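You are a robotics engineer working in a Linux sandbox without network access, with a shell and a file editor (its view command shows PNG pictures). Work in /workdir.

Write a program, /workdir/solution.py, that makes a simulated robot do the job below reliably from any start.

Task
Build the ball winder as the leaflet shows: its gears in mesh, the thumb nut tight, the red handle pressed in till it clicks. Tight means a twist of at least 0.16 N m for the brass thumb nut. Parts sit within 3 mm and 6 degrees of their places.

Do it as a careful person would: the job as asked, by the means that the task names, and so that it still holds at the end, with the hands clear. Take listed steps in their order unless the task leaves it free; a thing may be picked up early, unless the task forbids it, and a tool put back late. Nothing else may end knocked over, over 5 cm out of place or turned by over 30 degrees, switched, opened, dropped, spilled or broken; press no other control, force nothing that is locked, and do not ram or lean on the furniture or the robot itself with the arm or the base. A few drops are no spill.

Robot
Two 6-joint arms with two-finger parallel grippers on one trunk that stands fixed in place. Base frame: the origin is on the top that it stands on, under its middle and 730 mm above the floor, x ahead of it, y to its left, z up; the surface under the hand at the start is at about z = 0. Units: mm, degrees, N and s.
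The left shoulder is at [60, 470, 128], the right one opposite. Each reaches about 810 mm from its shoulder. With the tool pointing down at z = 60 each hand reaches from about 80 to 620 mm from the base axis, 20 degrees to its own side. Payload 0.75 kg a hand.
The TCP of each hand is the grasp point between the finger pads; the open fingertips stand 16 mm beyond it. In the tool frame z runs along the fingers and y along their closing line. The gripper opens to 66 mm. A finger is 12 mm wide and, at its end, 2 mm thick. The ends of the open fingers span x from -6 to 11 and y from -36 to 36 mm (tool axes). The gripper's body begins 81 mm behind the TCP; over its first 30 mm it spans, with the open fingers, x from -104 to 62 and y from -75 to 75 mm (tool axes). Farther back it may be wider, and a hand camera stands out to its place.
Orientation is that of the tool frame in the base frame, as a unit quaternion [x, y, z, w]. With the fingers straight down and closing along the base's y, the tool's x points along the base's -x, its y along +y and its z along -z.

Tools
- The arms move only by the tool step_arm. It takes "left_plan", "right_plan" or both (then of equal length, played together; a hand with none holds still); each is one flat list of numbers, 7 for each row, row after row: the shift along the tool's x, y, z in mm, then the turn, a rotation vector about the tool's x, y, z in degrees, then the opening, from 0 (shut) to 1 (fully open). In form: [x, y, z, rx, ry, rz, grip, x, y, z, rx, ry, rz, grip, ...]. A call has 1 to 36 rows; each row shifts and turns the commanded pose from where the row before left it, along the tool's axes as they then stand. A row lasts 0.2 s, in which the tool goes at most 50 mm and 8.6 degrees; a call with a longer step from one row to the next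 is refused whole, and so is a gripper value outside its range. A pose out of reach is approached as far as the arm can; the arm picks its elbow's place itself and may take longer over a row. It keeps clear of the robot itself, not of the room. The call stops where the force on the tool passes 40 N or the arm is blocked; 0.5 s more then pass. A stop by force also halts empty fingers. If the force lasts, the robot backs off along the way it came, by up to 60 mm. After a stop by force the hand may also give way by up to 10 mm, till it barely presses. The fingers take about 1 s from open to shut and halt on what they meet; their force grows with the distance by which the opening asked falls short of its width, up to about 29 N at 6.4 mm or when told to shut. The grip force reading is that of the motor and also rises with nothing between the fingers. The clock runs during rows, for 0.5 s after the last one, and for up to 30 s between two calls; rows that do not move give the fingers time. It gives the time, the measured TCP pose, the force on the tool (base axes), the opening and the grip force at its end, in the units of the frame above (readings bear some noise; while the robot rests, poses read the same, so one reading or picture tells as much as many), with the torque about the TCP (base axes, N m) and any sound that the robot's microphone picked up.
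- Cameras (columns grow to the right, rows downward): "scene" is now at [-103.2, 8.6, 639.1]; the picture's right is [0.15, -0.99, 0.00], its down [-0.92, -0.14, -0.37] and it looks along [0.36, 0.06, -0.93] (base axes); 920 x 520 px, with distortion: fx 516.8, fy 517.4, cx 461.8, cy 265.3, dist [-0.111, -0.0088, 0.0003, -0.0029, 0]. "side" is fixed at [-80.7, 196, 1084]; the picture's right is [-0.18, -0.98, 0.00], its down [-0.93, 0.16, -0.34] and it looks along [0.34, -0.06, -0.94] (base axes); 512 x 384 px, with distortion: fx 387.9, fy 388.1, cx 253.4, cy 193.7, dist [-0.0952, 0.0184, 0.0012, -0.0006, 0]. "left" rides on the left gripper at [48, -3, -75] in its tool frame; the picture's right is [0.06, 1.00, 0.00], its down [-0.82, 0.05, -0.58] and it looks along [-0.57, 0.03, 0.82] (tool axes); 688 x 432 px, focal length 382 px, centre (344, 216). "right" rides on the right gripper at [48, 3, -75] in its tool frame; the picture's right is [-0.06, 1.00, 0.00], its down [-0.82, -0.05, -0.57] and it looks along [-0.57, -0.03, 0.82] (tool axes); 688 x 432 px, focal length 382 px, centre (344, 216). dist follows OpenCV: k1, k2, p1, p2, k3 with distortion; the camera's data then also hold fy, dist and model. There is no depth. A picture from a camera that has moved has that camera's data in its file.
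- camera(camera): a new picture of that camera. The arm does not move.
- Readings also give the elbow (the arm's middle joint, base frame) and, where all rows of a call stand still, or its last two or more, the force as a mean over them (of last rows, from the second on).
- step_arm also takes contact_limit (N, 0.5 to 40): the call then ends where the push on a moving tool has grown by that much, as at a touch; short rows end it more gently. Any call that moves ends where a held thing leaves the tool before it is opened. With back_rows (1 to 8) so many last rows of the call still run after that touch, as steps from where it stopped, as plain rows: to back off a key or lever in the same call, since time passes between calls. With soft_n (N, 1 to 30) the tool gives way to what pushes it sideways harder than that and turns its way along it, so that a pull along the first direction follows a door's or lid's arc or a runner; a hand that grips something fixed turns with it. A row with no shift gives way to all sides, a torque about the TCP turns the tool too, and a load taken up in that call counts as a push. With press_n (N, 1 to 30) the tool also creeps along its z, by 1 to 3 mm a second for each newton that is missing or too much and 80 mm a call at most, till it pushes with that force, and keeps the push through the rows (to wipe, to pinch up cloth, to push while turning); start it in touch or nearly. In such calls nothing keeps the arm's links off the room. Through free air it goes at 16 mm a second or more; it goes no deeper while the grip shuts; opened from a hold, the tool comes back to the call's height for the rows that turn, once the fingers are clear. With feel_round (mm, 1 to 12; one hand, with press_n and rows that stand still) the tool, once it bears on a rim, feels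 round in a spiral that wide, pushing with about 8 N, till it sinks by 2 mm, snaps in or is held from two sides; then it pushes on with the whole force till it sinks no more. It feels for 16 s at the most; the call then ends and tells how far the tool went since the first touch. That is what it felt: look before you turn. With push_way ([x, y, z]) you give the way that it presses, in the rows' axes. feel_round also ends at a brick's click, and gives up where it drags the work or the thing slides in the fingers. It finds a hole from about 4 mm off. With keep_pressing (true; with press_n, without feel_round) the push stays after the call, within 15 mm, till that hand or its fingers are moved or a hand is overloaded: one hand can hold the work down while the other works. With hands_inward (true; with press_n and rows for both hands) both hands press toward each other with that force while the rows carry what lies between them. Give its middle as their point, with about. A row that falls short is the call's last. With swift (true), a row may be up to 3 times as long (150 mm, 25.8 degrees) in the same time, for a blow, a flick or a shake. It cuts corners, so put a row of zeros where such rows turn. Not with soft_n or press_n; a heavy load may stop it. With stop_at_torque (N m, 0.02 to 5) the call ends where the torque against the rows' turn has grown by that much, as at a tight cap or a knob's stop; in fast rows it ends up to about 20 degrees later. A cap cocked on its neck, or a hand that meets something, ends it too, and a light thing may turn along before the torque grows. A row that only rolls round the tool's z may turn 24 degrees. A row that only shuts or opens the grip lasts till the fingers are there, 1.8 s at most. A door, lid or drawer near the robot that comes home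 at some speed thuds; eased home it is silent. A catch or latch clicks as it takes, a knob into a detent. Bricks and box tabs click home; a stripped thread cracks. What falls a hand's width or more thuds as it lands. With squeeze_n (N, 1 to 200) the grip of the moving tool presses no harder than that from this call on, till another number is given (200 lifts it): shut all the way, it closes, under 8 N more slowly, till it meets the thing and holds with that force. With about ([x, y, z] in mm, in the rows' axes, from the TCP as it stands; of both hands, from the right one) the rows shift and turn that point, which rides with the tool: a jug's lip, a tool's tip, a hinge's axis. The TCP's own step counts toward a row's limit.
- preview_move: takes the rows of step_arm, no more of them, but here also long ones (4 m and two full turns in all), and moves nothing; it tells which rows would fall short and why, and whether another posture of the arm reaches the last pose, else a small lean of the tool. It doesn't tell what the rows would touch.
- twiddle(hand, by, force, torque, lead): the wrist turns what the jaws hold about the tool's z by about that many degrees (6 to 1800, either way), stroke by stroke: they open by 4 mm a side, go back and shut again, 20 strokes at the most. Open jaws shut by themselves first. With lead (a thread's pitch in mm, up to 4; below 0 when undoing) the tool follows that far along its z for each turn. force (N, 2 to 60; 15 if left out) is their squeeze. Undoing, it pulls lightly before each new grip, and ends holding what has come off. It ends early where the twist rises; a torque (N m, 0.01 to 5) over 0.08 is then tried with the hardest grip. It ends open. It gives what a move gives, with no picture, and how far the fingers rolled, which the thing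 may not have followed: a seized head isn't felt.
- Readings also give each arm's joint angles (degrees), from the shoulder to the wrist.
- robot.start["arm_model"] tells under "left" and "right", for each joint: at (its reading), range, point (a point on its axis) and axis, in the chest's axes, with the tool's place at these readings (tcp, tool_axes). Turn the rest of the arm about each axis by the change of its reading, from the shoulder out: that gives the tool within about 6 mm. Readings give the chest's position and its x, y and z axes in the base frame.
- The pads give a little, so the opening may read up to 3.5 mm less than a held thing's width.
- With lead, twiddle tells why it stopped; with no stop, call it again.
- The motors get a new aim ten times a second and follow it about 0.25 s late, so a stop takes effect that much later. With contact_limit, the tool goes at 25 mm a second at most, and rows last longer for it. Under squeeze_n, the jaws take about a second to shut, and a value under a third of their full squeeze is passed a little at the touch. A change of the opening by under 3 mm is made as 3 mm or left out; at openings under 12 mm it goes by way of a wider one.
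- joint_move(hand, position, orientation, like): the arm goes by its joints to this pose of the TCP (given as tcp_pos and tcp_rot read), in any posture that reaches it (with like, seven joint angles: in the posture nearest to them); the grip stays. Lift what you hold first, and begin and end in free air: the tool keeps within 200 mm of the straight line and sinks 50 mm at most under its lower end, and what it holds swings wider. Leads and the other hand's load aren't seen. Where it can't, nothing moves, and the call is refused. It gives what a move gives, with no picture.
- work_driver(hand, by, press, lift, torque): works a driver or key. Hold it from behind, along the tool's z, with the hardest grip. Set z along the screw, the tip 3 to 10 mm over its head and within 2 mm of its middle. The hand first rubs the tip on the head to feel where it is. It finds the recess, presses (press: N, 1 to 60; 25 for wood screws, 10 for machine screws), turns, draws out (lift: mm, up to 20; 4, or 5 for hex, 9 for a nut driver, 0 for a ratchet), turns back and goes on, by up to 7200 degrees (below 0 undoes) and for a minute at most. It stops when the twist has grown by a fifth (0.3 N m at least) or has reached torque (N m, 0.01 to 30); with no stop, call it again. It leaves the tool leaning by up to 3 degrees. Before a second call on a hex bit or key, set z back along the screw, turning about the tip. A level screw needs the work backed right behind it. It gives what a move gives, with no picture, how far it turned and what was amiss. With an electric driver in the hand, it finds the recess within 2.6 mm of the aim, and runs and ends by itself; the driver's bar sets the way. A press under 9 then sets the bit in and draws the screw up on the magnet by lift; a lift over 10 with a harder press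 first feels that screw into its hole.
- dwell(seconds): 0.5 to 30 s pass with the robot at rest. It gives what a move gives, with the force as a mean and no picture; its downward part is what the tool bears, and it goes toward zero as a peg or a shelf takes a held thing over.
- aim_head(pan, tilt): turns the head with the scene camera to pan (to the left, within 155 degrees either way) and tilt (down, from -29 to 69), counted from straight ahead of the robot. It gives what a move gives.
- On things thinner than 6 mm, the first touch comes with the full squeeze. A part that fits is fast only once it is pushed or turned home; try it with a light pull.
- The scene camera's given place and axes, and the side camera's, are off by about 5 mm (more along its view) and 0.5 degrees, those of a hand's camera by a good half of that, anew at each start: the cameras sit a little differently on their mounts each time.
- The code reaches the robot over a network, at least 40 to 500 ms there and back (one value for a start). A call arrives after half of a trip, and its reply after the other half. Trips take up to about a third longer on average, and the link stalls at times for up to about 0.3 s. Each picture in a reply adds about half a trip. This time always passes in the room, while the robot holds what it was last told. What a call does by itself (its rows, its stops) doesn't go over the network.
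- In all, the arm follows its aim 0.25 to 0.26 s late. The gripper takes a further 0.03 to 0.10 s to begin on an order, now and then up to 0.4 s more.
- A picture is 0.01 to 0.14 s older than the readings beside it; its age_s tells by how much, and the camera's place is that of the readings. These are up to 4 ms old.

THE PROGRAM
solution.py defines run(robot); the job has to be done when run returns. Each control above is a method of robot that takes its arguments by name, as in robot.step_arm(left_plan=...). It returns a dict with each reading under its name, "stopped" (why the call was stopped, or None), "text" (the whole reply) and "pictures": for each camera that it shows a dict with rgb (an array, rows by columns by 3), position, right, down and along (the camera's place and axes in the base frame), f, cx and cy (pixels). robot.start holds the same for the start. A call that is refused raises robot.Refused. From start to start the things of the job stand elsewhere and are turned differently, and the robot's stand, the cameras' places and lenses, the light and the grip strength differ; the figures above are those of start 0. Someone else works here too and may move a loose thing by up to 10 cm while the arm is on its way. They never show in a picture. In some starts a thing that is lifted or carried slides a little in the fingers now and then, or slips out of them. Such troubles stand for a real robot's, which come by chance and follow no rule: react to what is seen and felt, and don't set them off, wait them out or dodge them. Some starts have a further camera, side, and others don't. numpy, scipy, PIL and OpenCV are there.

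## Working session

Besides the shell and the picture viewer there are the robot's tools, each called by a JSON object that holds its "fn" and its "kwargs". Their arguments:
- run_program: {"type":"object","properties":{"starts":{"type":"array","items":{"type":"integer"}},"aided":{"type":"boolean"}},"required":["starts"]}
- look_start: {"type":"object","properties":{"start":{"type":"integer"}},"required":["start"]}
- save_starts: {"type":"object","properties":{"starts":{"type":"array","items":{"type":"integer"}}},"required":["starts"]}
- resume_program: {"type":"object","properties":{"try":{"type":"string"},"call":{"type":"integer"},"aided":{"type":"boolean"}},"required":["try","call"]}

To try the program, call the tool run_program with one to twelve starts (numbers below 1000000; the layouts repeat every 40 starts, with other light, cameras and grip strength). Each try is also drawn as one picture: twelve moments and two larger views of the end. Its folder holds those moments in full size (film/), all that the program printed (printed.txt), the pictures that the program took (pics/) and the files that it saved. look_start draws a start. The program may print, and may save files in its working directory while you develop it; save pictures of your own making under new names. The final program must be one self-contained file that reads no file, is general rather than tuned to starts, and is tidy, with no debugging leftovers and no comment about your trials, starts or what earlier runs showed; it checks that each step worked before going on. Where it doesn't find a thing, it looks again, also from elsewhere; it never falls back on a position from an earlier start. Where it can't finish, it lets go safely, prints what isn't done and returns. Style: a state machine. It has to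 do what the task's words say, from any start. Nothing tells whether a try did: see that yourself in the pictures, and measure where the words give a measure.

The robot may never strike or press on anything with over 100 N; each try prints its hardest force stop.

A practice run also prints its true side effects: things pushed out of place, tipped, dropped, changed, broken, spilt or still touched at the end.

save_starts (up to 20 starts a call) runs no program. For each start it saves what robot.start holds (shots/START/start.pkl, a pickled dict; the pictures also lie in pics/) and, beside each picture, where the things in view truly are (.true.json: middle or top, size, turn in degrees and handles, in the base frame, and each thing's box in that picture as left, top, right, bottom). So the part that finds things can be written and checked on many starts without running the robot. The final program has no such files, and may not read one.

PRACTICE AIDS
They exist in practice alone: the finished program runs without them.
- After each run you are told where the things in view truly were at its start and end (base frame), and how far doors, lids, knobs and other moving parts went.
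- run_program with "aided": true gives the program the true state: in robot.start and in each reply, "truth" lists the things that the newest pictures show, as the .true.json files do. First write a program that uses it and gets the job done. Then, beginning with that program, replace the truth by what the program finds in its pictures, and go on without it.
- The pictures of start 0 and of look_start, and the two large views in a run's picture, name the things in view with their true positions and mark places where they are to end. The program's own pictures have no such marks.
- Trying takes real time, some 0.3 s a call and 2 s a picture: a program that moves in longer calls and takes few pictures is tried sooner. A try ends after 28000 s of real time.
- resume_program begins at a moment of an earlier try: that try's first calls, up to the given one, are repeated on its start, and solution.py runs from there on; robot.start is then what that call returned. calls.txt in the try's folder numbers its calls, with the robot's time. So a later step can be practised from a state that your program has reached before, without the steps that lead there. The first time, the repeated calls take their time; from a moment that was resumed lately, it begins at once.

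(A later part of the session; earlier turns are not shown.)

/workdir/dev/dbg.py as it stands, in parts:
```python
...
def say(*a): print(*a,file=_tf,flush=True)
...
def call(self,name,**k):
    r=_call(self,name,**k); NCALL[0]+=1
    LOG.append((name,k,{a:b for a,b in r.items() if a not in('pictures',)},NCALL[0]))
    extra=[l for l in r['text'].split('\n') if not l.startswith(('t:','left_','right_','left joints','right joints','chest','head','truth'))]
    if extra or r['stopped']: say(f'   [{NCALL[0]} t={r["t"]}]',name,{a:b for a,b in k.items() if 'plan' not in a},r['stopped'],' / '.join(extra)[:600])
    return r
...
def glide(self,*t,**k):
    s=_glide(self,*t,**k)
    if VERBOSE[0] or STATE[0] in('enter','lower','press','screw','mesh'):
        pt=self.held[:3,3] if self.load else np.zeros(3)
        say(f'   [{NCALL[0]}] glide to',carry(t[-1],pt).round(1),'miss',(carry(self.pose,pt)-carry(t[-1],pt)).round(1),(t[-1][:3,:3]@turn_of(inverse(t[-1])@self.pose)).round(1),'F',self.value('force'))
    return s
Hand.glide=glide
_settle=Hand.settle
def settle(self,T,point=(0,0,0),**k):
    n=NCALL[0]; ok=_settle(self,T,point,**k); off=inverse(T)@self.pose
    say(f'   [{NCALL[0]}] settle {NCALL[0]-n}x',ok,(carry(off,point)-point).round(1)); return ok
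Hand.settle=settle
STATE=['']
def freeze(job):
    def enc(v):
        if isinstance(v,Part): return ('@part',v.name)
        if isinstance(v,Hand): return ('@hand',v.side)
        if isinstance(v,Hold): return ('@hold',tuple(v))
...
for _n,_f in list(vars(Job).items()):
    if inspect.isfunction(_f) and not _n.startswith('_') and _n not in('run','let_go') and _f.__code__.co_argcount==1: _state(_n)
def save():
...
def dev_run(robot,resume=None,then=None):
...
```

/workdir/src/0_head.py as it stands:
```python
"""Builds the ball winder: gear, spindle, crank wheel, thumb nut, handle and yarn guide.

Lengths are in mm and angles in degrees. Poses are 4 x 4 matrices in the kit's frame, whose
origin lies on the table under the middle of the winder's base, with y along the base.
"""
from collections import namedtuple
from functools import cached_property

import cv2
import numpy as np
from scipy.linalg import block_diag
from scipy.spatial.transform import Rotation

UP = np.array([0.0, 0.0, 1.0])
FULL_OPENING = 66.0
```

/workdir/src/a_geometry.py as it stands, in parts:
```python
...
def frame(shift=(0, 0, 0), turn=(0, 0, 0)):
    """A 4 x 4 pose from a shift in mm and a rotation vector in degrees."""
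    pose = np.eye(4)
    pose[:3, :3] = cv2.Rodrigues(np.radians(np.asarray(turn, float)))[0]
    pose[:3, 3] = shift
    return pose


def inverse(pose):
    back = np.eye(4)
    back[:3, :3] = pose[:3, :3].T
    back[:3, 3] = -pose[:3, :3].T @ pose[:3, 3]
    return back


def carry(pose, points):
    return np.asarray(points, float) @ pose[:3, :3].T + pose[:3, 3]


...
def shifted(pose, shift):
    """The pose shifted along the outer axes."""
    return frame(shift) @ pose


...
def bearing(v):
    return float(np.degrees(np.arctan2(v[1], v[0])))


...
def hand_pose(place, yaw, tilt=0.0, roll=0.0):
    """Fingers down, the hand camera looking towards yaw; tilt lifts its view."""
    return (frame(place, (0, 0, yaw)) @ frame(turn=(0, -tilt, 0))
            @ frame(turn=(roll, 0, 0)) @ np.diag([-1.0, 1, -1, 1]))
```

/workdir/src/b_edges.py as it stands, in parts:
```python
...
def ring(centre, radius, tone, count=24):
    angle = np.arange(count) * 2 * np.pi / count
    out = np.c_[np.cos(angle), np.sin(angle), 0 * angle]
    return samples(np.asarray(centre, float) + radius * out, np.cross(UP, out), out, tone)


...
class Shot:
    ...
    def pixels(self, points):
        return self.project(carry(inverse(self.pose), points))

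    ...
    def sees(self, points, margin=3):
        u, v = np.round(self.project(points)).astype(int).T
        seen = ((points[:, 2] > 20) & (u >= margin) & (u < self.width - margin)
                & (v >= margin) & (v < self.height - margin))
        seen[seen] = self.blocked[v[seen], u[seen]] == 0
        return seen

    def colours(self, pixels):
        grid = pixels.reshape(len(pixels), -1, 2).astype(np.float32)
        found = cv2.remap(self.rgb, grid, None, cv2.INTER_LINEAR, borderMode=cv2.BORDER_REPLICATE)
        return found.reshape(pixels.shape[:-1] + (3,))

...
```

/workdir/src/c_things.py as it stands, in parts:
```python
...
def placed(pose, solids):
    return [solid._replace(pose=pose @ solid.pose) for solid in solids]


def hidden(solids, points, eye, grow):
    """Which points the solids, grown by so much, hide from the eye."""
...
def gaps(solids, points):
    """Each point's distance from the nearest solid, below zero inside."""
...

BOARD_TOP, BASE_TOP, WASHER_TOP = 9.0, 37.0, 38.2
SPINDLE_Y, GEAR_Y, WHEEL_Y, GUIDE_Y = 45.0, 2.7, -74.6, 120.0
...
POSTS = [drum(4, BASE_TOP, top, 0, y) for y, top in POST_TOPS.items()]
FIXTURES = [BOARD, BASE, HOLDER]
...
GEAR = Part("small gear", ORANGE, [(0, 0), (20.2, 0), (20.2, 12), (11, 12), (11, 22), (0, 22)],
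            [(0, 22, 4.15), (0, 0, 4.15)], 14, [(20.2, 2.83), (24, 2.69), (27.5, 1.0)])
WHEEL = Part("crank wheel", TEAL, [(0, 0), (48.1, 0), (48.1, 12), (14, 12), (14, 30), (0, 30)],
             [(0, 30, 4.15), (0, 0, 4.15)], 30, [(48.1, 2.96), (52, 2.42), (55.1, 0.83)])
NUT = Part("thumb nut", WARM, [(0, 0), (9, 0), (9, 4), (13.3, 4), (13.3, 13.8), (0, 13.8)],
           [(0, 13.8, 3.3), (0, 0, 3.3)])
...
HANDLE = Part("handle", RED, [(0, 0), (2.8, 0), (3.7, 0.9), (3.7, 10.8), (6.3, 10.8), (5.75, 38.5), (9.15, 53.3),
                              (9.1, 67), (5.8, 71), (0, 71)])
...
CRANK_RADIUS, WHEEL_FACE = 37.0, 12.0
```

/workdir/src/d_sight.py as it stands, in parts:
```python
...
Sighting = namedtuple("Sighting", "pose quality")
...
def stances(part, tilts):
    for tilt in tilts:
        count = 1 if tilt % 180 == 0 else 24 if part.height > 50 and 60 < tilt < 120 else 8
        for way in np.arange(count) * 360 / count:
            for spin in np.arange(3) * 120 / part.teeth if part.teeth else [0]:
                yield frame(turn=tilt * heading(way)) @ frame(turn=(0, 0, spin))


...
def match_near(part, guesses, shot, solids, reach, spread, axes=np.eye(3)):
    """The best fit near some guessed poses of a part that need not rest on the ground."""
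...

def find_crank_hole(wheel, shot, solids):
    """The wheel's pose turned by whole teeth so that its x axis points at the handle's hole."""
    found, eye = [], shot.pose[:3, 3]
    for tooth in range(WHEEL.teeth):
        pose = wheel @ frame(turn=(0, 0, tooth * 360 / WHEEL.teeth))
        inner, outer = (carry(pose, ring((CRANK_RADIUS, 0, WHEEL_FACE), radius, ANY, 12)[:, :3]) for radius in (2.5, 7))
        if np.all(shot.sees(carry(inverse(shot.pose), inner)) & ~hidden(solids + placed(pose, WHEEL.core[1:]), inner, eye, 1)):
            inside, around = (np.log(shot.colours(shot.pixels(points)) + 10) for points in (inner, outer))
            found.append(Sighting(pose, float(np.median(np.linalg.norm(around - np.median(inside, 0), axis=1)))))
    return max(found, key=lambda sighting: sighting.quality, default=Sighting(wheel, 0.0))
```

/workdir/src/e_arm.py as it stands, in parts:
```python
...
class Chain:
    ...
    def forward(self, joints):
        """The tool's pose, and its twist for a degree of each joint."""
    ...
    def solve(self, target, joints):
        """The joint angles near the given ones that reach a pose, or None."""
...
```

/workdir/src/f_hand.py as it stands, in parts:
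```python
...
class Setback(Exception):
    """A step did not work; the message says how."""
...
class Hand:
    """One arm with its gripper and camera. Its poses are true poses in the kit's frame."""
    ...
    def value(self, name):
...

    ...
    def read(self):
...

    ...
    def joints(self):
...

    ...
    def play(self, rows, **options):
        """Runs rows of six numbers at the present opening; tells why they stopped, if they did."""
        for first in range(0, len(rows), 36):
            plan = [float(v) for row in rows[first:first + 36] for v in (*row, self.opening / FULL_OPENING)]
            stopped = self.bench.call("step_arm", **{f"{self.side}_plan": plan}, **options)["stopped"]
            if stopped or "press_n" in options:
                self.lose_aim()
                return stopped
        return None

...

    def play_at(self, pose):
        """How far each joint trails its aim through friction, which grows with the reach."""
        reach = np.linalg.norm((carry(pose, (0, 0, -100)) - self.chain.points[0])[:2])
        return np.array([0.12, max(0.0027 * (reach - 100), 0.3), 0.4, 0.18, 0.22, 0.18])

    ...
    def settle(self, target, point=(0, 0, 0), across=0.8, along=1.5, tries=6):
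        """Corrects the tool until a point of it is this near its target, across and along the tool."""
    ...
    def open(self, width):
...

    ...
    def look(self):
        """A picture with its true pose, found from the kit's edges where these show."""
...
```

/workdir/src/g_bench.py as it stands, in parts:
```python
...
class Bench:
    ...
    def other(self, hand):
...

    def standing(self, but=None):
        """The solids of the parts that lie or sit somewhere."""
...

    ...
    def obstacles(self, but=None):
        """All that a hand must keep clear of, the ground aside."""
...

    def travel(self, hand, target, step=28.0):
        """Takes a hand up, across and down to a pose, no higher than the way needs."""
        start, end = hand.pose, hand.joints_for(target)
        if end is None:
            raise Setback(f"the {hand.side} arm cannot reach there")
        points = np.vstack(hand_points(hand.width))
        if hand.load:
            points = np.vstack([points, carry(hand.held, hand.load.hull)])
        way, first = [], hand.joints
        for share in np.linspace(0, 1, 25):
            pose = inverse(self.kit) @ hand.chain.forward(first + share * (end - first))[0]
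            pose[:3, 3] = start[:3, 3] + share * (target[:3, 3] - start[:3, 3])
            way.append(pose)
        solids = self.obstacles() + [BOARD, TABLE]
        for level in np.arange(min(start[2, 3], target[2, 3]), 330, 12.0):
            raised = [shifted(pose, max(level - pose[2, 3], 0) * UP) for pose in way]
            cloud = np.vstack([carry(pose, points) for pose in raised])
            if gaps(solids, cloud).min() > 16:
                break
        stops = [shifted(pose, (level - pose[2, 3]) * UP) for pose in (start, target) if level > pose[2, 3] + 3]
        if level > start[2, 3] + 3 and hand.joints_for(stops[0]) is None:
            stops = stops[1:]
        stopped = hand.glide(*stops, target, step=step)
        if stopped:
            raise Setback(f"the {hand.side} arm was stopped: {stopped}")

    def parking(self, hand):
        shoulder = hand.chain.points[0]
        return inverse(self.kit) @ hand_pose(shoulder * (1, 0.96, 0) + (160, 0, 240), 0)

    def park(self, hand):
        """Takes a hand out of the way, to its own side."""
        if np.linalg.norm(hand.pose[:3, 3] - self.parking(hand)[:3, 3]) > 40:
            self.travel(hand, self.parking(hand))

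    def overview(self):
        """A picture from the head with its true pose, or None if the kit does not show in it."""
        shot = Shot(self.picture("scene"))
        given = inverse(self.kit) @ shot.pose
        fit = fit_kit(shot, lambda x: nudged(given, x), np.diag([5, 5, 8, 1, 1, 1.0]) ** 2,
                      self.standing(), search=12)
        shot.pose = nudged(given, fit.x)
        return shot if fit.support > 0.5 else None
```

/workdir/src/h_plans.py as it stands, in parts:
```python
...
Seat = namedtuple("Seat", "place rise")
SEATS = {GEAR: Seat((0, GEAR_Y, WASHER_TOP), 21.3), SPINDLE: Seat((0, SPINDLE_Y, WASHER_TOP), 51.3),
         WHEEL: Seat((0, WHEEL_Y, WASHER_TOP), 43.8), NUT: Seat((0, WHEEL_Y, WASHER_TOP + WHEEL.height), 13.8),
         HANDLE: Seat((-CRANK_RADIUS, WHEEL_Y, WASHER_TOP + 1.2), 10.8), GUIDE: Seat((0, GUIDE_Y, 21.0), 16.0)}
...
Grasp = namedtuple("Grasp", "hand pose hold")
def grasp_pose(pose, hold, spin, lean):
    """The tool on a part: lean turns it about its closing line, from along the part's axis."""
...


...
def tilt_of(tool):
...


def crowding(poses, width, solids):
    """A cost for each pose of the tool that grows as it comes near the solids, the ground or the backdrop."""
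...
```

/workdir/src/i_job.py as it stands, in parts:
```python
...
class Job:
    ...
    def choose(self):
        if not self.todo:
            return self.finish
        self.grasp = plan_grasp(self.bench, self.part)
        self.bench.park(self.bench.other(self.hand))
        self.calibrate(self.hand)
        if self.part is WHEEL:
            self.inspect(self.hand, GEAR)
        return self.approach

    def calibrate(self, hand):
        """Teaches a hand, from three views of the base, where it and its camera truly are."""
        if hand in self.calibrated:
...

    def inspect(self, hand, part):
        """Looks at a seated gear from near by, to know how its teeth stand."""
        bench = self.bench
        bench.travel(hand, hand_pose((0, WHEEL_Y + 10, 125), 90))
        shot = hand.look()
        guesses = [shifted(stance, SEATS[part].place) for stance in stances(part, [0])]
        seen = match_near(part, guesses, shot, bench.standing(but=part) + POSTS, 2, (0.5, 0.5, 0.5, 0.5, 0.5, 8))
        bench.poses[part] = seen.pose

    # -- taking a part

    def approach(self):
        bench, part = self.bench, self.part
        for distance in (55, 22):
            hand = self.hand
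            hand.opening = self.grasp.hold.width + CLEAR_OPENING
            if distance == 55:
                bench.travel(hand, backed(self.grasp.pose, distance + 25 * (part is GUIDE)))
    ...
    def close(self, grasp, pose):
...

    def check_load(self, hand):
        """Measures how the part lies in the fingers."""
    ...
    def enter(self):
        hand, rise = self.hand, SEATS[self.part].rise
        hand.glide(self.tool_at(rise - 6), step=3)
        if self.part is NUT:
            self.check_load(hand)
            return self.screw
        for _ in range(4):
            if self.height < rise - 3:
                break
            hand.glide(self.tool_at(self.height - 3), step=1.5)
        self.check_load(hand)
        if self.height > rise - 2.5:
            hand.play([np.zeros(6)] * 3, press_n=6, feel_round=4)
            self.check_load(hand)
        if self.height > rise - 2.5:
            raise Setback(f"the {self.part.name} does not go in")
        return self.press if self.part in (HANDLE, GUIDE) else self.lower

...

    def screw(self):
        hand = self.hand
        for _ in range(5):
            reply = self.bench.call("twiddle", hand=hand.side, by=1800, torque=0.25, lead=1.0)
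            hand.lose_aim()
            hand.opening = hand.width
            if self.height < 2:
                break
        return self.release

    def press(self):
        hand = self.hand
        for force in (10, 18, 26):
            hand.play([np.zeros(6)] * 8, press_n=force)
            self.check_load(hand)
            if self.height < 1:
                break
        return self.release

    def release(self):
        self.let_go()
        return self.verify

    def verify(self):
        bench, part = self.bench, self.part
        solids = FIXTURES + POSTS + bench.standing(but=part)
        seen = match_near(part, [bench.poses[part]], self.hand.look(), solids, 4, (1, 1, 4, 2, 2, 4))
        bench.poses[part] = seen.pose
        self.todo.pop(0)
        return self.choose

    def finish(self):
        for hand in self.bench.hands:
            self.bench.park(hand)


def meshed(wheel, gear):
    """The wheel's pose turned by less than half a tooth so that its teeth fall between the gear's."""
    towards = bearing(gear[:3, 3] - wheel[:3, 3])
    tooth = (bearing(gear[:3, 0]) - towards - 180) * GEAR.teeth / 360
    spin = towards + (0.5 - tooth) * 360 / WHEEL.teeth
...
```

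View /workdir/runs/011_start0/film.png

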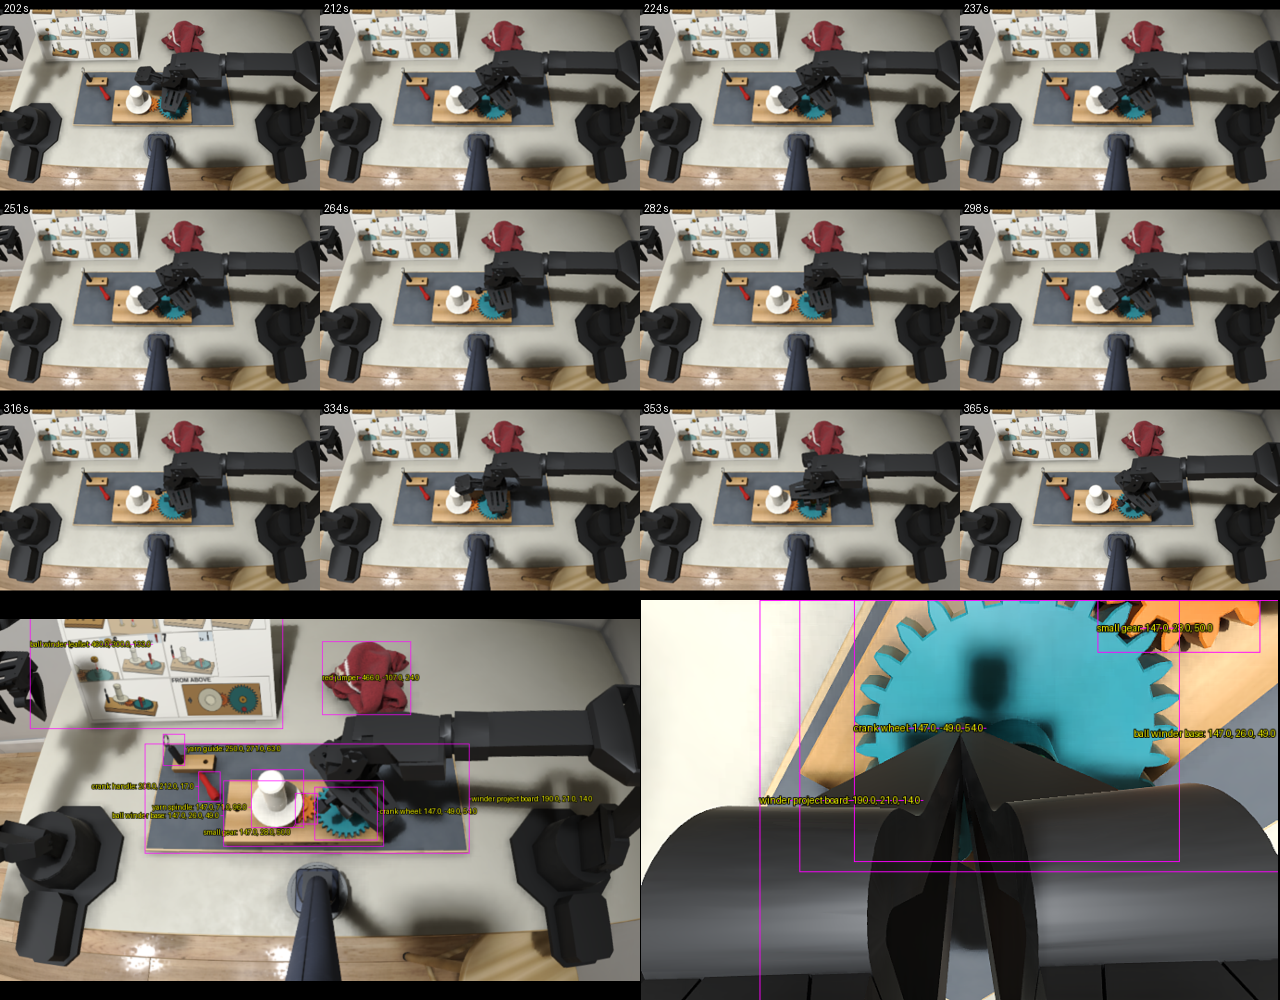

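```bash
cd /workdir; cat > dev/ed.py <<'E'
def sub(p,a,b):
    p='/workdir/'+p; s=open(p).read(); assert s.count(a)==1,(p,a,s.count(a)); open(p,'w').write(s.replace(a,b))
def between(p,a,b,new):
    p='/workdir/'+p; s=open(p).read(); assert s.count(a)==1,(p,a,s.count(a)); i=s.index(a); j=s.index(b,i+1) if b else len(s); open(p,'w').write(s[:i]+new+s[j:])
E
python3 - <<'E'
exec(open('/workdir/dev/ed.py').read())
sub('src/c_things.py','9.0, 37.0, 38.2','9.0, 37.0, 38.5')
between('src/d_sight.py','def find_crank_hole',None,'''def find_crank_hole(wheel, shot, solids):
    """The wheel's pose turned by whole teeth so that its x axis points at the handle's hole, if that shows."""
    found, eye = [Sighting(wheel, 0.0)], shot.pose[:3, 3]
    for tooth in range(WHEEL.teeth):
        pose = wheel @ frame(turn=(0, 0, tooth * 360 / WHEEL.teeth))
        inner, outer = (carry(pose, ring((CRANK_RADIUS, 0, WHEEL_FACE), radius, ANY, 12)[:, :3]) for radius in (2.2, 7))
        if np.all(shot.sees(carry(inverse(shot.pose), outer)) & ~hidden(solids + placed(pose, WHEEL.core[1:]), inner, eye, 1)):
            inside, around = (np.log(shot.colours(shot.pixels(points)) + 10) @ (1, -0.5, -0.5) for points in (inner, outer))
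            redder = np.median(inside) - np.percentile(around, 75)
            found.append(Sighting(pose, redder * (redder > 0.25)))
    return max(found, key=lambda sighting: sighting.quality)
''')
between('src/f_hand.py','            if stopped or "press_n" in options:','    def play_at','''            if stopped:
                self.aim, self.slack = self.joints, np.zeros(6)
                return stopped
        return None

    def roll(self, angle, step, **options):
        """Turns the tool about its own axis, clockwise as it looks."""
        count = int(abs(angle) / step) + 1
        self.aim = self.aim + np.eye(6)[5] * angle * np.sign(self.chain.forward(self.aim)[1][5, 5])
        return self.play([np.eye(6)[5] * angle / count] * count + [np.zeros(6)] * 2, **options)

    def push(self, force, rows=3, **options):
        """Presses along the tool, which leaves every joint's slack taken up that way."""
        self.play([np.zeros(6)] * rows, press_n=force, **options)
        self.aim = self.joints
        way = np.linalg.solve(self.chain.forward(self.aim)[1], np.eye(6)[2])
        self.slack = self.play_at(self.read) * np.clip(20 * way, -1, 1)

''')
sub('src/h_plans.py','NUT: Seat((0, WHEEL_Y, WASHER_TOP + WHEEL.height), 13.8)','NUT: Seat((0, WHEEL_Y, 69.8), 12.2)')
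s=open('/workdir/src/h_plans.py').read()+'''

def room_to_roll(bench, hand, sense):
    """How far the tool can turn about its axis, one way or the other, within its range and clear of things."""
    angles = sense * np.arange(10, 240, 10)
    wrist = hand.joints[5] + angles * np.sign(hand.chain.forward(hand.joints)[1][5, 5])
    tools = [hand.pose @ frame(turn=angle * UP) for angle in angles]
    solids = [solid for solid in bench.obstacles() if gaps([solid], carry(hand.pose, [20 * UP]))[0] > 15]
    free = (np.abs(wrist) < 160) & (crowding(tools, hand.width, solids) < 6)
    return sense * 10.0 * np.argmin(np.r_[free, False])
'''
open('/workdir/src/h_plans.py','w').write(s)
sub('src/i_job.py',"hand.play([np.zeros(6)] * 3, press_n=6, feel_round=4)","hand.push(6, feel_round=4)")
between('src/i_job.py','    def screw(self):','    def release','''    def screw(self):
        """Runs the nut down, stroke by stroke, until it bears."""
        hand = self.hand
        for _ in range(30):
            stopped = hand.roll(room_to_roll(self.bench, hand, 1), 20, stop_at_torque=0.12)
            if (stopped or hand.value("torque")[2] > 0.14) and self.height < 3:
                return self.tighten
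            self.regrip()
        raise Setback("the thumb nut does not run down")

    def regrip(self):
        """Lets the nut go, turns the hand back and takes the nut again where it now shows."""
        bench, hand, hold = self.bench, self.hand, self.grasp.hold
        pose = shifted(self.seat, self.height * UP)
        hand.load = None
        hand.open(hold.width + 12)
        hand.roll(room_to_roll(bench, hand, -1), 22)
        seen = match_near(NUT, [pose], hand.look(), FIXTURES + bench.standing(), 4, (0.5, 0.5, 3, 1, 1, 1))
        if seen.quality < 0.3:
            raise Setback("the thumb nut does not show on its post")
        pose[2, 3] = seen.pose[2, 3]
        tool = grasp_pose(frame(pose[:3, 3]), hold, bearing(-hand.pose[:3, 0]), 0)
        hand.settle(shifted(tool, -0.5 * UP), across=1.3, along=2, tries=4)
        self.close(Grasp(hand, tool, hold), pose)

    def tighten(self):
        hand = self.hand
        for _ in range(3):
            self.regrip()
            for _ in range(12):
                hand.roll(7, 3.6)
                if hand.value("torque")[2] > 0.31:
                    return self.release
        raise Setback("the thumb nut does not come tight")

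    def press(self):
        hand = self.hand
        for force in (10, 18, 26):
            hand.push(force, 8)
            self.check_load(hand)
            if self.height < 1:
                break
        return self.release

''')
sub('src/i_job.py','''        if self.part is WHEEL:
            self.inspect(self.hand, GEAR)
        return self.approach''','''        if self.part is WHEEL:
            self.inspect(self.hand, GEAR)
        if self.part is HANDLE:
            self.inspect(self.bench.right, WHEEL)
            self.bench.park(self.bench.other(self.hand))
        return self.approach''')
between('src/i_job.py','    def inspect(','    # -- taking a part','''    def inspect(self, hand, part):
        """Looks at a seated gear from near by, to know how its teeth and its hole stand."""
        bench, solids = self.bench, self.bench.standing(but=part) + POSTS
        place = (0, WHEEL_Y + 10, 125) if part is GEAR else (0, WHEEL_Y - 35, 160)
        bench.travel(hand, hand_pose(place, 90))
        shot = hand.look()
        guesses = [shifted(stance, SEATS[part].place) for stance in stances(part, [0])]
        seen = match_near(part, guesses, shot, solids, 2, (0.5, 0.5, 0.5, 0.5, 0.5, 8))
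        if part is WHEEL:
            seen = find_crank_hole(seen.pose, shot, solids)
        bench.poses[part] = seen.pose

''')
sub('dev/dbg.py',"Hand.glide=glide","""Hand.glide=glide
_roll=Hand.roll
def roll(self,a,*x,**k):
    s=_roll(self,a,*x,**k)
    if a>0 or a>-100: say(f'   [{NCALL[0]}] roll {a:.0f} Tz',self.value('torque')[2],'j6',self.joints[5].round(),'F',self.value('force'))
    return s
Hand.roll=roll
_push=Hand.push
def push(self,*x,**k):
    _push(self,*x,**k); say(f'   [{NCALL[0]}] push',x,k,'tcp',self.pose[:3,3].round(1),'tilt %.1f'%tilt_of(self.pose),'F',self.value('force'),'T',self.value('torque'))
Hand.push=push""")
sub('dev/dbg.py',"('run','let_go')","('run','let_go','regrip')")
sub('dev/dbg.py',"""r['stopped'],' / '.join(extra)[:600])""","""' / '.join(extra)[:400])""")
E
cat > solution.py <<'E'
exec(open('/workdir/dev/base.py').read()); exec(open('/workdir/dev/dbg.py').read())
def run(robot): dev_run(robot,('009',125,'screw'))
E
```

```text
(no output)
```

{"fn": "resume_program", "kwargs": {"try": "009_start0", "call": 125}}

```text
start 0: the program ran to its end; ended at 438 s after 165 calls; force stops 0; side effects: bw nut is still touched; picture: runs/012_start0/film.png
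truly, at the start (base frame, mm): small gear middle [258.0, -145.0, 20.0], turned 78.0 degrees; yarn spindle middle [124.0, 282.0, 67.0], turned 71.0 degrees; crank wheel middle [150.0, -205.0, 24.0], turned -90.0 degrees; yarn guide middle [250.0, 270.0, 63.0], turned -90.0 degrees; brass thumb nut middle [234.0, -64.0, 16.0], turned -77.0 degrees; crank handle middle [203.0, 212.0, 17.0], turned 112.0 degrees; ball winder leaflet middle [460.0, 300.0, 133.0], turned -90.0 degrees; red jumper middle [466.0, -107.0, 24.0], its own corners (two of the hem, then the upper outer ends) [[479.0, -11.0, 5.0], [554.0, -193.0, 3.0], [491.0, -150.0, 8.0], [411.0, -112.0, 3.0]], the middle of its top edge [532.0, -83.0, 1.0], 20% lying open
truly, at the end (base frame, mm): small gear middle [145.0, 29.0, 50.0], turned 93.0 degrees; yarn spindle middle [145.0, 71.0, 96.0], turned 70.0 degrees; crank wheel middle [144.0, -49.0, 54.0], turned -37.0 degrees; yarn guide middle [250.0, 271.0, 63.0], turned -90.0 degrees; brass thumb nut middle [144.0, -49.0, 77.0], turned -9.0 degrees; crank handle middle [203.0, 212.0, 17.0], turned 112.0 degrees; ball winder base middle [145.0, 26.0, 49.0], turned -90.0 degrees; winder project board middle [190.0, 21.0, 14.0], turned -90.0 degrees; ball winder leaflet middle [460.0, 300.0, 133.0], turned -90.0 degrees; red jumper middle [466.0, -107.0, 24.0], its own corners (two of the hem, then the upper outer ends) [[479.0, -11.0, 5.0], [554.0, -193.0, 3.0], [491.0, -150.0, 8.0], [411.0, -112.0, 3.0]], the middle of its top edge [532.0, -83.0, 1.0], 20% lying open
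screw: the thumb nut does not run down
```

```bash
cd /workdir; grep -v "pic " runs/012_start0/trace.txt | cut -c1-150 | sed 's/match_nea thumb nut//; s/stopped in row/S/; s/(right hand): the torque grew by the amount asked; the commanded pose is now the measured one//' | paste -sd' ' | sed 's/  */ /g; s/\(\[[0-9]*\] roll [0-9]\)/\n\1/g' | cut -c1-260
```

```text
== screw [125] t=201.9 real=0 thumb nut right 
[126] roll 150 Tz 0.04 j6 160.0 F [1.9, 5.5, 4.8] q0.62 [ -0.6 -75. 75.8] tilt 0.7 yaw 60.0 [130] glide to [ 0. -74.6 95.3] miss [-0.3 -0.4 0.8] [-0.2 0.1 0.4] F [2.2, 14.1, -1.3] [130] settle 1x True [ 0. 0.5 -0.8] 
[132] roll 210 Tz 0.05 j6 158.0 F [-0.5, 4.9, -0.2] q0.71 [ -0.4 -75.1 75. ] tilt 0.8 yaw 60.0 [135] settle 0x True [ 1.2 0.3 -1.2] 
[137] roll 210 Tz 0.07 j6 158.0 F [1.2, 9.4, 0.1] q0.70 [ -1.2 -75.4 74.1] tilt 0.6 yaw 60.0 [140] settle 0x True [ 0.9 0.1 -1.6] 
[142] roll 210 Tz 0.11 j6 158.0 F [0.6, 3.5, -4.2] q0.63 [ -1.3 -75.2 72.9] tilt 1.0 yaw 60.0 [146] glide to [ 0. -74.6 92.4] miss [-0.2 -0.4 2.6] [ 0.1 -0.4 0.1] F [-0.2, -4.9, -0.9] [147] glide to [ 0. -74.6 92.4] miss [-0.7 -0.1 -0.9] [-0.3 -0. 0.1] F [-1.8
[149] roll 210 Tz 0.06 j6 158.0 F [-1.1, -5.9, 3.0] q0.64 [ -0.8 -75.2 73. ] tilt 1.0 yaw 60.0 [153] glide to [ 0. -74.6 92.5] miss [-2.7 -1.5 -2.8] [-1. -0. 0.] F [0.0, 2.9, -6.5] [154] glide to [ 0. -74.6 92.5] miss [0.1 0.3 0.6] [-0. -0.1 0. ] F [0.9, 5.1, 
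[156] roll 210 Tz 0.09 j6 158.0 F [0.4, 4.6, 1.6] q0.58 [ -1.3 -74.5 72.4] tilt 0.9 yaw 60.0 [160] glide to [ 0. -74.6 91.9] miss [1.4 1.6 4.8] [ 0.4 -0.3 0. ] F [-2.4, -12.4, -1.6] [161] glide to [ 0. -74.6 91.9] miss [-2. 0.8 0. ] [ 0.2 0. -0.1] F [-0.7, 2.1
[165] roll 210 Tz 0.06 j6 159.0 F [0.3, -7.7, 3.8] q0.51 [ -1. -74.2 71.9] tilt 0.7 yaw 60.0 [169] glide to [ 0. -74.6 91.4] miss [ 0.3 -1.5 -3.6] [-0.5 -0.2 0.1] F [2.1, 14.0, -1.0] [170] glide to [ 0. -74.6 91.4] miss [-0.8 0.4 1.6] [0.3 0.2 0.1] F [0.3, 0.8
[172] roll 210 Tz 0.04 j6 159.0 F [-0.8, -1.7, -6.8] q0.64 [ -0.8 -74.6 72.3] tilt 0.6 yaw 60.0 [176] glide to [ 0. -74.6 91.8] miss [-0. -2. -1.3] [-0.1 -0.5 0.3] F [1.0, 1.6, -0.2] [177] glide to [ 0. -74.6 91.8] miss [-0.5 -0.1 1.7] [ 0. 0.3 -0.3] F [-2.6, 
[179] roll 210 Tz 0.08 j6 159.0 F [-1.2, -5.3, 1.4] q0.63 [ -0.4 -75. 72.4] tilt 0.2 yaw 60.0 [182] settle 0x True [-0.6 -0.9 -1.5] 
[184] roll 200 Tz 0.11 j6 149.0 F [-2.0, -2.3, 5.2] q0.65 [ -0.4 -74.5 71.8] tilt 0.3 yaw 60.0 [187] settle 0x True [-0.9 -0.8 -1.8] [189 t=326.9] step_arm {'stop_at_torque': 0.12} S 8 (right hand): the torque grew by the amount asked; the commanded pose is no
[189] roll 210 Tz -0.25 j6 55.0 F [-1.7, -4.4, -1.0] q0.67 [ -0. -74.9 71.3] tilt 0.3 yaw 60.0 [193] glide to [ 0. -74.6 90.8] miss [ 0.4 -0.8 -3.1] [-0.2 -0.1 0.5] F [3.4, 13.2, 1.2] [194] glide to [ 0. -74.6 90.8] miss [-1. 0.3 0.3] [-0.2 0.3 -0. ] F [-0.7, 
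[196] roll 210 Tz -0.32 j6 -51.0 F [-0.8, 1.4, 5.4] [198] roll -0 Tz -0.05 j6 -51.0 F [0.1, -0.2, -0.2] q0.73 [ -0. -74.7 71.3] tilt 0.5 yaw 60.0 [199] settle 0x True [-1.2 -0. -1. ] [201 t=340.9] step_arm {'stop_at_torque': 0.12} S 3 (right hand): the torque 
[201] roll 210 Tz -0.27 j6 -45.0 F [-1.3, -3.0, 2.2] [203] roll -0 Tz -0.04 j6 -45.0 F [1.6, 4.0, 1.5] q0.61 [ -0. -74.7 71.8] tilt 0.5 yaw 60.0 [204] settle 0x True [-0.9 -0.3 -0.6] [206 t=346.5] step_arm {'stop_at_torque': 0.12} S 2 (right hand): the torque 
[206] roll 200 Tz -0.3 j6 -41.0 F [-0.1, -3.0, -0.4] [208] roll -10 Tz -0.05 j6 -52.0 F [0.7, 1.3, -0.5] q0.55 [ 0.4 -75.2 72.1] tilt 0.2 yaw 60.0 [209] settle 0x True [-0.6 -0.8 -0.2] [211 t=352.1] step_arm {'stop_at_torque': 0.12} S 3 (right hand): the torqu
[211] roll 210 Tz -0.19 j6 -32.0 F [-0.6, -3.6, 0.4] [213] roll -20 Tz -0.07 j6 -53.0 F [0.5, -1.7, -0.8] q0.70 [ -0.2 -75. 71.6] tilt 0.2 yaw 60.0 [214] settle 0x True [ 0. 0.3 -0.6] [216 t=357.6] step_arm {'stop_at_torque': 0.12} S 2 (right hand): the torque
[216] roll 210 Tz -0.27 j6 -49.0 F [1.1, 5.8, 4.9] [218] roll -0 Tz -0.01 j6 -50.0 F [-1.7, -2.8, -1.3] q0.56 [ -0.1 -75.1 71.9] tilt 0.3 yaw 60.0 [219] settle 0x True [-0.2 0.3 -0.3] [221 t=363.0] step_arm {'stop_at_torque': 0.12} S 2 (right hand): the torque
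[221] roll 210 Tz -0.31 j6 -45.0 F [1.7, 4.1, 4.0] [223] roll -0 Tz 0.02 j6 -47.0 F [-1.0, -2.6, -1.6] q0.61 [ -0.2 -75. 71.8] tilt 0.1 yaw 60.0 [224] settle 0x True [-0.6 0.4 -0.4] [226 t=368.4] step_arm {'stop_at_torque': 0.12} S 2 (right hand): the torque g
[226] roll 200 Tz -0.36 j6 -41.0 F [-0.1, 3.1, 1.9] [228] roll -10 Tz -0.06 j6 -52.0 F [-0.6, -4.2, -2.6] q0.63 [ -0.1 -75. 72. ] tilt 0.2 yaw 60.0 [229] settle 0x True [-0. 0.5 -0.2] [231 t=373.9] step_arm {'stop_at_torque': 0.12} S 2 (right hand): the torque
[231] roll 210 Tz -0.25 j6 -48.0 F [2.0, 2.6, 3.5] [233] roll -0 Tz -0.02 j6 -50.0 F [-1.8, -6.9, -2.6] q0.55 [ -0.2 -75.1 71.7] tilt 0.1 yaw 60.0 [234] settle 0x True [ 0. 0.7 -0.4] [236 t=379.3] step_arm {'stop_at_torque': 0.12} S 2 (right hand): the torque 
[236] roll 200 Tz -0.37 j6 -45.0 F [0.6, 3.4, 2.2] [238] roll -0 Tz 0.02 j6 -46.0 F [-0.1, -1.8, -1.2] q0.61 [ -0.3 -75. 71.8] tilt 0.2 yaw 60.0 [239] settle 0x True [-0.4 0.6 -0.4] [241 t=384.6] step_arm {'stop_at_torque': 0.12} S 2 (right hand): the torque g
[241] roll 200 Tz -0.28 j6 -41.0 F [-0.1, 0.3, 1.3] [243] roll -10 Tz -0.04 j6 -53.0 F [0.2, 1.2, -0.1] q0.67 [ -0.1 -75. 71.9] tilt 0.3 yaw 60.0 [244] settle 0x True [-0.3 0.1 -0.3] [246 t=390.0] step_arm {'stop_at_torque': 0.12} S 2 (right hand): the torque 
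[246] roll 210 Tz -0.17 j6 -49.0 F [-0.4, -1.3, 2.3] [248] roll -0 Tz -0.06 j6 -50.0 F [0.2, 0.4, -0.1] q0.68 [ -0.1 -74.9 71.7] tilt 0.4 yaw 60.0 [249] settle 0x True [-0.1 0.3 -0.4] [251 t=395.6] step_arm {'stop_at_torque': 0.12} S 2 (right hand): the torque
[251] roll 210 Tz -0.24 j6 -46.0 F [0.4, -0.6, 2.2] [253] roll -0 Tz -0.05 j6 -47.0 F [0.6, 0.3, 0.0] q0.58 [ -0.2 -75.1 72. ] tilt 0.1 yaw 60.0 [254] settle 0x True [-0.2 0.4 -0.3] [256 t=400.9] step_arm {'stop_at_torque': 0.12} S 2 (right hand): the torque g
[256] roll 200 Tz -0.3 j6 -44.0 F [-0.1, -2.1, 0.0] [258] roll -0 Tz -0.08 j6 -44.0 F [0.6, 1.3, 1.5] q0.64 [ -0.4 -74.9 71.6] tilt 0.2 yaw 60.0 [259] settle 0x True [-0.2 0.5 -0.7] [261 t=406.4] step_arm {'stop_at_torque': 0.12} S 2 (right hand): the torque g
[261] roll 200 Tz -0.26 j6 -41.0 F [-0.7, -0.7, 1.4] [263] roll -10 Tz -0.06 j6 -52.0 F [0.4, 2.3, -0.2] q0.60 [ -0. -74.7 71.7] tilt 0.1 yaw 60.0 [264] settle 0x True [ 0. -0.7 -0.4] [266 t=412.3] step_arm {'stop_at_torque': 0.12} S 3 (right hand): the torque
[266] roll 210 Tz -0.28 j6 -32.0 F [0.2, -6.8, 5.7] [268] roll -10 Tz -0.04 j6 -44.0 F [0.8, 0.4, 1.1] q0.54 [ -0.1 -74.9 71.9] tilt 0.2 yaw 60.0 [269] settle 0x True [ 0.7 0.6 -0.1] [271 t=417.7] step_arm {'stop_at_torque': 0.12} S 3 (right hand): the torque 
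[271] roll 200 Tz -0.28 j6 -37.0 F [-0.7, -4.2, -0.4] [273] roll -10 Tz -0.05 j6 -48.0 F [0.3, 2.8, 1.0] q0.64 [ -0.1 -74.7 71.5] tilt 0.2 yaw 60.0 [274] settle 0x True [ 0.6 -0.6 -0.6] [276 t=423.0] step_arm {'stop_at_torque': 0.12} S 2 (right hand): the torq
[276] roll 200 Tz -0.31 j6 -43.0 F [0.8, 1.5, 0.9] [278] roll -0 Tz 0.04 j6 -45.0 F [-1.8, -7.6, -1.8] q0.64 [ -0.2 -74.5 71.5] tilt 0.2 yaw 60.0 [279] settle 0x True [ 0.4 0.5 -0.5] [281 t=428.5] step_arm {'stop_at_torque': 0.12} S 3 (right hand): the torque 
[281] roll 200 Tz -0.36 j6 -38.0 F [0.6, 3.4, 2.6] [283] roll -10 Tz -0.04 j6 -49.0 F [0.8, 1.4, -0.7] q0.69 [ -0.2 -74.5 71.7] tilt 0.4 yaw 60.0 [284] settle 0x True [ 0. -0.3 -0.5] [286 t=433.9] step_arm {'stop_at_torque': 0.12} S 2 (right hand): the torque 
[286] roll 200 Tz -0.31 j6 -45.0 F [0.8, 3.6, 3.3] [288] roll -0 Tz -0.05 j6 -46.0 F [0.1, 1.2, -0.4] q0.69 [ -0.2 -74.6 71.7] tilt 0.5 yaw 60.0 [289] settle 0x True [ 0.3 0.1 -0.4] SETBACK the thumb nut does not run down
```

```bash
cd /workdir; python3 - <<'E'
exec(open('/workdir/dev/ed.py').read())
sub('src/h_plans.py','NUT: Seat((0, WHEEL_Y, 69.8), 12.2)','NUT: Seat((0, WHEEL_Y, 70.2), 11.8)')
between('src/i_job.py','    def screw(self):','    def regrip','''    def screw(self):
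        """Runs the nut down, stroke by stroke, until it bears."""
        hand, heights = self.hand, [self.height]
        while len(heights) < 30:
            pace = 8 if heights[-1] < 4 else 20
            bears = hand.roll(room_to_roll(self.bench, hand, 1), pace, stop_at_torque=0.12) or hand.value("torque")[2] > 0.17
            heights.append(self.regrip())
            if bears and heights[-1] < 3.2:
                return self.tighten
        raise Setback("the thumb nut does not run down")

''')
sub('src/i_job.py','''        self.close(Grasp(hand, tool, hold), pose)
''','''        self.close(Grasp(hand, tool, hold), pose)
        return pose[2, 3] - self.seat[2, 3]
''')
between('src/i_job.py','    def tighten(self):','    def press','''    def tighten(self):
        """Twists the nut in small steps until the wrist feels enough, its own friction allowed for."""
        hand, best = self.hand, 0.0
        for _ in range(4):
            for _ in range(12):
                hand.roll(5, 2.6)
                best = max(best, hand.value("torque")[2])
                if best > TIGHT_TWIST + 0.17:
                    return self.release
            self.regrip()
        if best < TIGHT_TWIST + 0.09:
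            raise Setback("the thumb nut does not come tight")
        return self.release

''')
sub('src/0_head.py','FULL_OPENING = 66.0','FULL_OPENING = 66.0\nTIGHT_TWIST = 0.16')
sub('dev/dbg.py',"('enter','lower','press','screw','mesh')","('enter','lower','press','mesh')")
E
cat > dev/tr.sh <<'E'
#!/bin/bash
# tr.sh RUNPREFIX [from-pattern] : compact trace
f=$(ls -d /workdir/runs/$1* | tail -1)/trace.txt
sed -n "/${2:-.}/,\$p" $f | sed 's/match_nea //; s/; the commanded pose is now the measured one//; s/  */ /g; s/\[ /[/g' | cut -c1-${3:-200}
E
chmod +x dev/tr.sh
```

```text
(no output)
```

{"fn": "resume_program", "kwargs": {"try": "009_start0", "call": 125}}

```text
start 0: the program ran to its end; ended at 403 s after 101 calls; force stops 1, the hardest at 40 N; side effects: bw knob is still touched; picture: runs/013_start0/film.png
truly, at the start (base frame, mm): small gear middle [258.0, -145.0, 20.0], turned 78.0 degrees; yarn spindle middle [124.0, 282.0, 67.0], turned 71.0 degrees; crank wheel middle [150.0, -205.0, 24.0], turned -90.0 degrees; yarn guide middle [250.0, 270.0, 63.0], turned -90.0 degrees; brass thumb nut middle [234.0, -64.0, 16.0], turned -77.0 degrees; crank handle middle [203.0, 212.0, 17.0], turned 112.0 degrees; ball winder leaflet middle [460.0, 300.0, 133.0], turned -90.0 degrees; red jumper middle [466.0, -107.0, 24.0], its own corners (two of the hem, then the upper outer ends) [[479.0, -11.0, 5.0], [554.0, -193.0, 3.0], [491.0, -150.0, 8.0], [411.0, -112.0, 3.0]], the middle of its top edge [532.0, -83.0, 1.0], 20% lying open
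truly, at the end (base frame, mm): small gear middle [145.0, 28.0, 50.0], turned 93.0 degrees; yarn spindle middle [145.0, 71.0, 96.0], turned 70.0 degrees; crank wheel middle [145.0, -49.0, 54.0], turned -37.0 degrees; yarn guide middle [250.0, 270.0, 63.0], turned -90.0 degrees; brass thumb nut middle [145.0, -49.0, 77.0], turned -14.0 degrees; crank handle middle [220.0, -30.0, 166.0], turned 150.0 degrees; ball winder base middle [145.0, 26.0, 49.0], turned -90.0 degrees; winder project board middle [190.0, 20.0, 14.0], turned -90.0 degrees; red jumper middle [466.0, -107.0, 24.0], its own corners (two of the hem, then the upper outer ends) [[479.0, -11.0, 5.0], [554.0, -193.0, 3.0], [491.0, -150.0, 8.0], [411.0, -112.0, 3.0]], the middle of its top edge [532.0, -83.0, 1.0], 20% lying open; ball winder leaflet middle [460.0, 300.0, 133.0], turned -90.0 degrees
hand_over: the right hand does not see the handle
```

```bash
cd /workdir; dev/tr.sh 013 "== tighten"
```

```text
== tighten [196] t=341.0 real=191 thumb nut right
 [197] roll 5 Tz 0.21 j6 -50.0 F [-0.2, 0.3, 1.0]
 [198] roll 5 Tz 0.1 j6 -45.0 F [0.5, 5.8, 3.6]
 [199] roll 5 Tz 0.24 j6 -41.0 F [0.8, 6.2, 3.0]
 [200] roll 5 Tz 0.41 j6 -36.0 F [0.9, 5.3, 2.8]
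== release [200] t=347.0 real=203 thumb nut right
== verify [202] t=350.1 real=206 thumb nut right
 [203] pic 11 r d=0.3/0.1 at [0.1 -74.4 132.7] w 46.2
 thumb nut q0.45 [0. -75.2 74.1] tilt 1.2 yaw 41.6
== choose [203] t=350.1 real=206 handle right
 [206] pic 12 r d=0.4/0.1 at [-4.6 -114.3 166.5] w 46.2
 crank wheel q0.66 [-0.7 -74.2 38.9] tilt 0.2 yaw -1.0
 find_cran crank wheel q0.76 [-0.7 -74.2 38.9] tilt 0.2 yaw -37.0
== approach [207] t=367.4 real=219 handle left
 [210] pic 13 l d=0.8/0.6 at [67.1 193. 75.8] w 31.7
 handle q0.69 [85.8 207.6 14.1] tilt 85.2 yaw -48.0
 [211] settle 0x True [-0.2 0.1 0.9]
 [212] pic 14 l d=0.7/0.1 at [54.2 183.8 46.1] w 31.7
 handle q0.71 [86.2 207.8 15.8] tilt 85.7 yaw -49.0
== take [212] t=379.2 real=228 handle left
 [215] settle 1x True [-0.2 -0.7 0.4]
 [218] pic 15 l d=0.6/0.2 at [59.6 191. 53.8] w 11.0
 handle q0.71 [85.7 210. 43.3] tilt 86.5 yaw -51.0
== route [218] t=386.2 real=236 handle left
== hand_over [218] t=386.2 real=237 handle left
 [220] pic 16 l d=0.4/0.1 at [72.7 -49.3 179.2] w 11.0
 handle q0.83 [70.1 -39.5 147.1] tilt 31.1 yaw 81.4
 [222] settle 0x True [-0.1 0.3 -1.3]
 [223] pic 17 r LOOSE d=0.0/0.0 at [94.9 -90. 243.1] w 43.2
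 handle q0.66 [70.3 -43.1 148.3] tilt 30.2 yaw 81.7
 [225 t=402.3] step_arm {} stops so far: 1, the hardest at 40 N / stopped in row 3 (right hand): the force on the tool passed its limit at 40 N (the readings are from after the stop) (hand on the othe
 [225] settle 1x False [-5.2 -5.7 -15.4]
 [226] pic 18 r d=0.2/0.1 at [99.9 -89.2 235.4] w 43.2
 handle q0.25 [72.4 -44.9 146.7] tilt 29.6 yaw 81.6
 SETBACK the right hand does not see the handle
```

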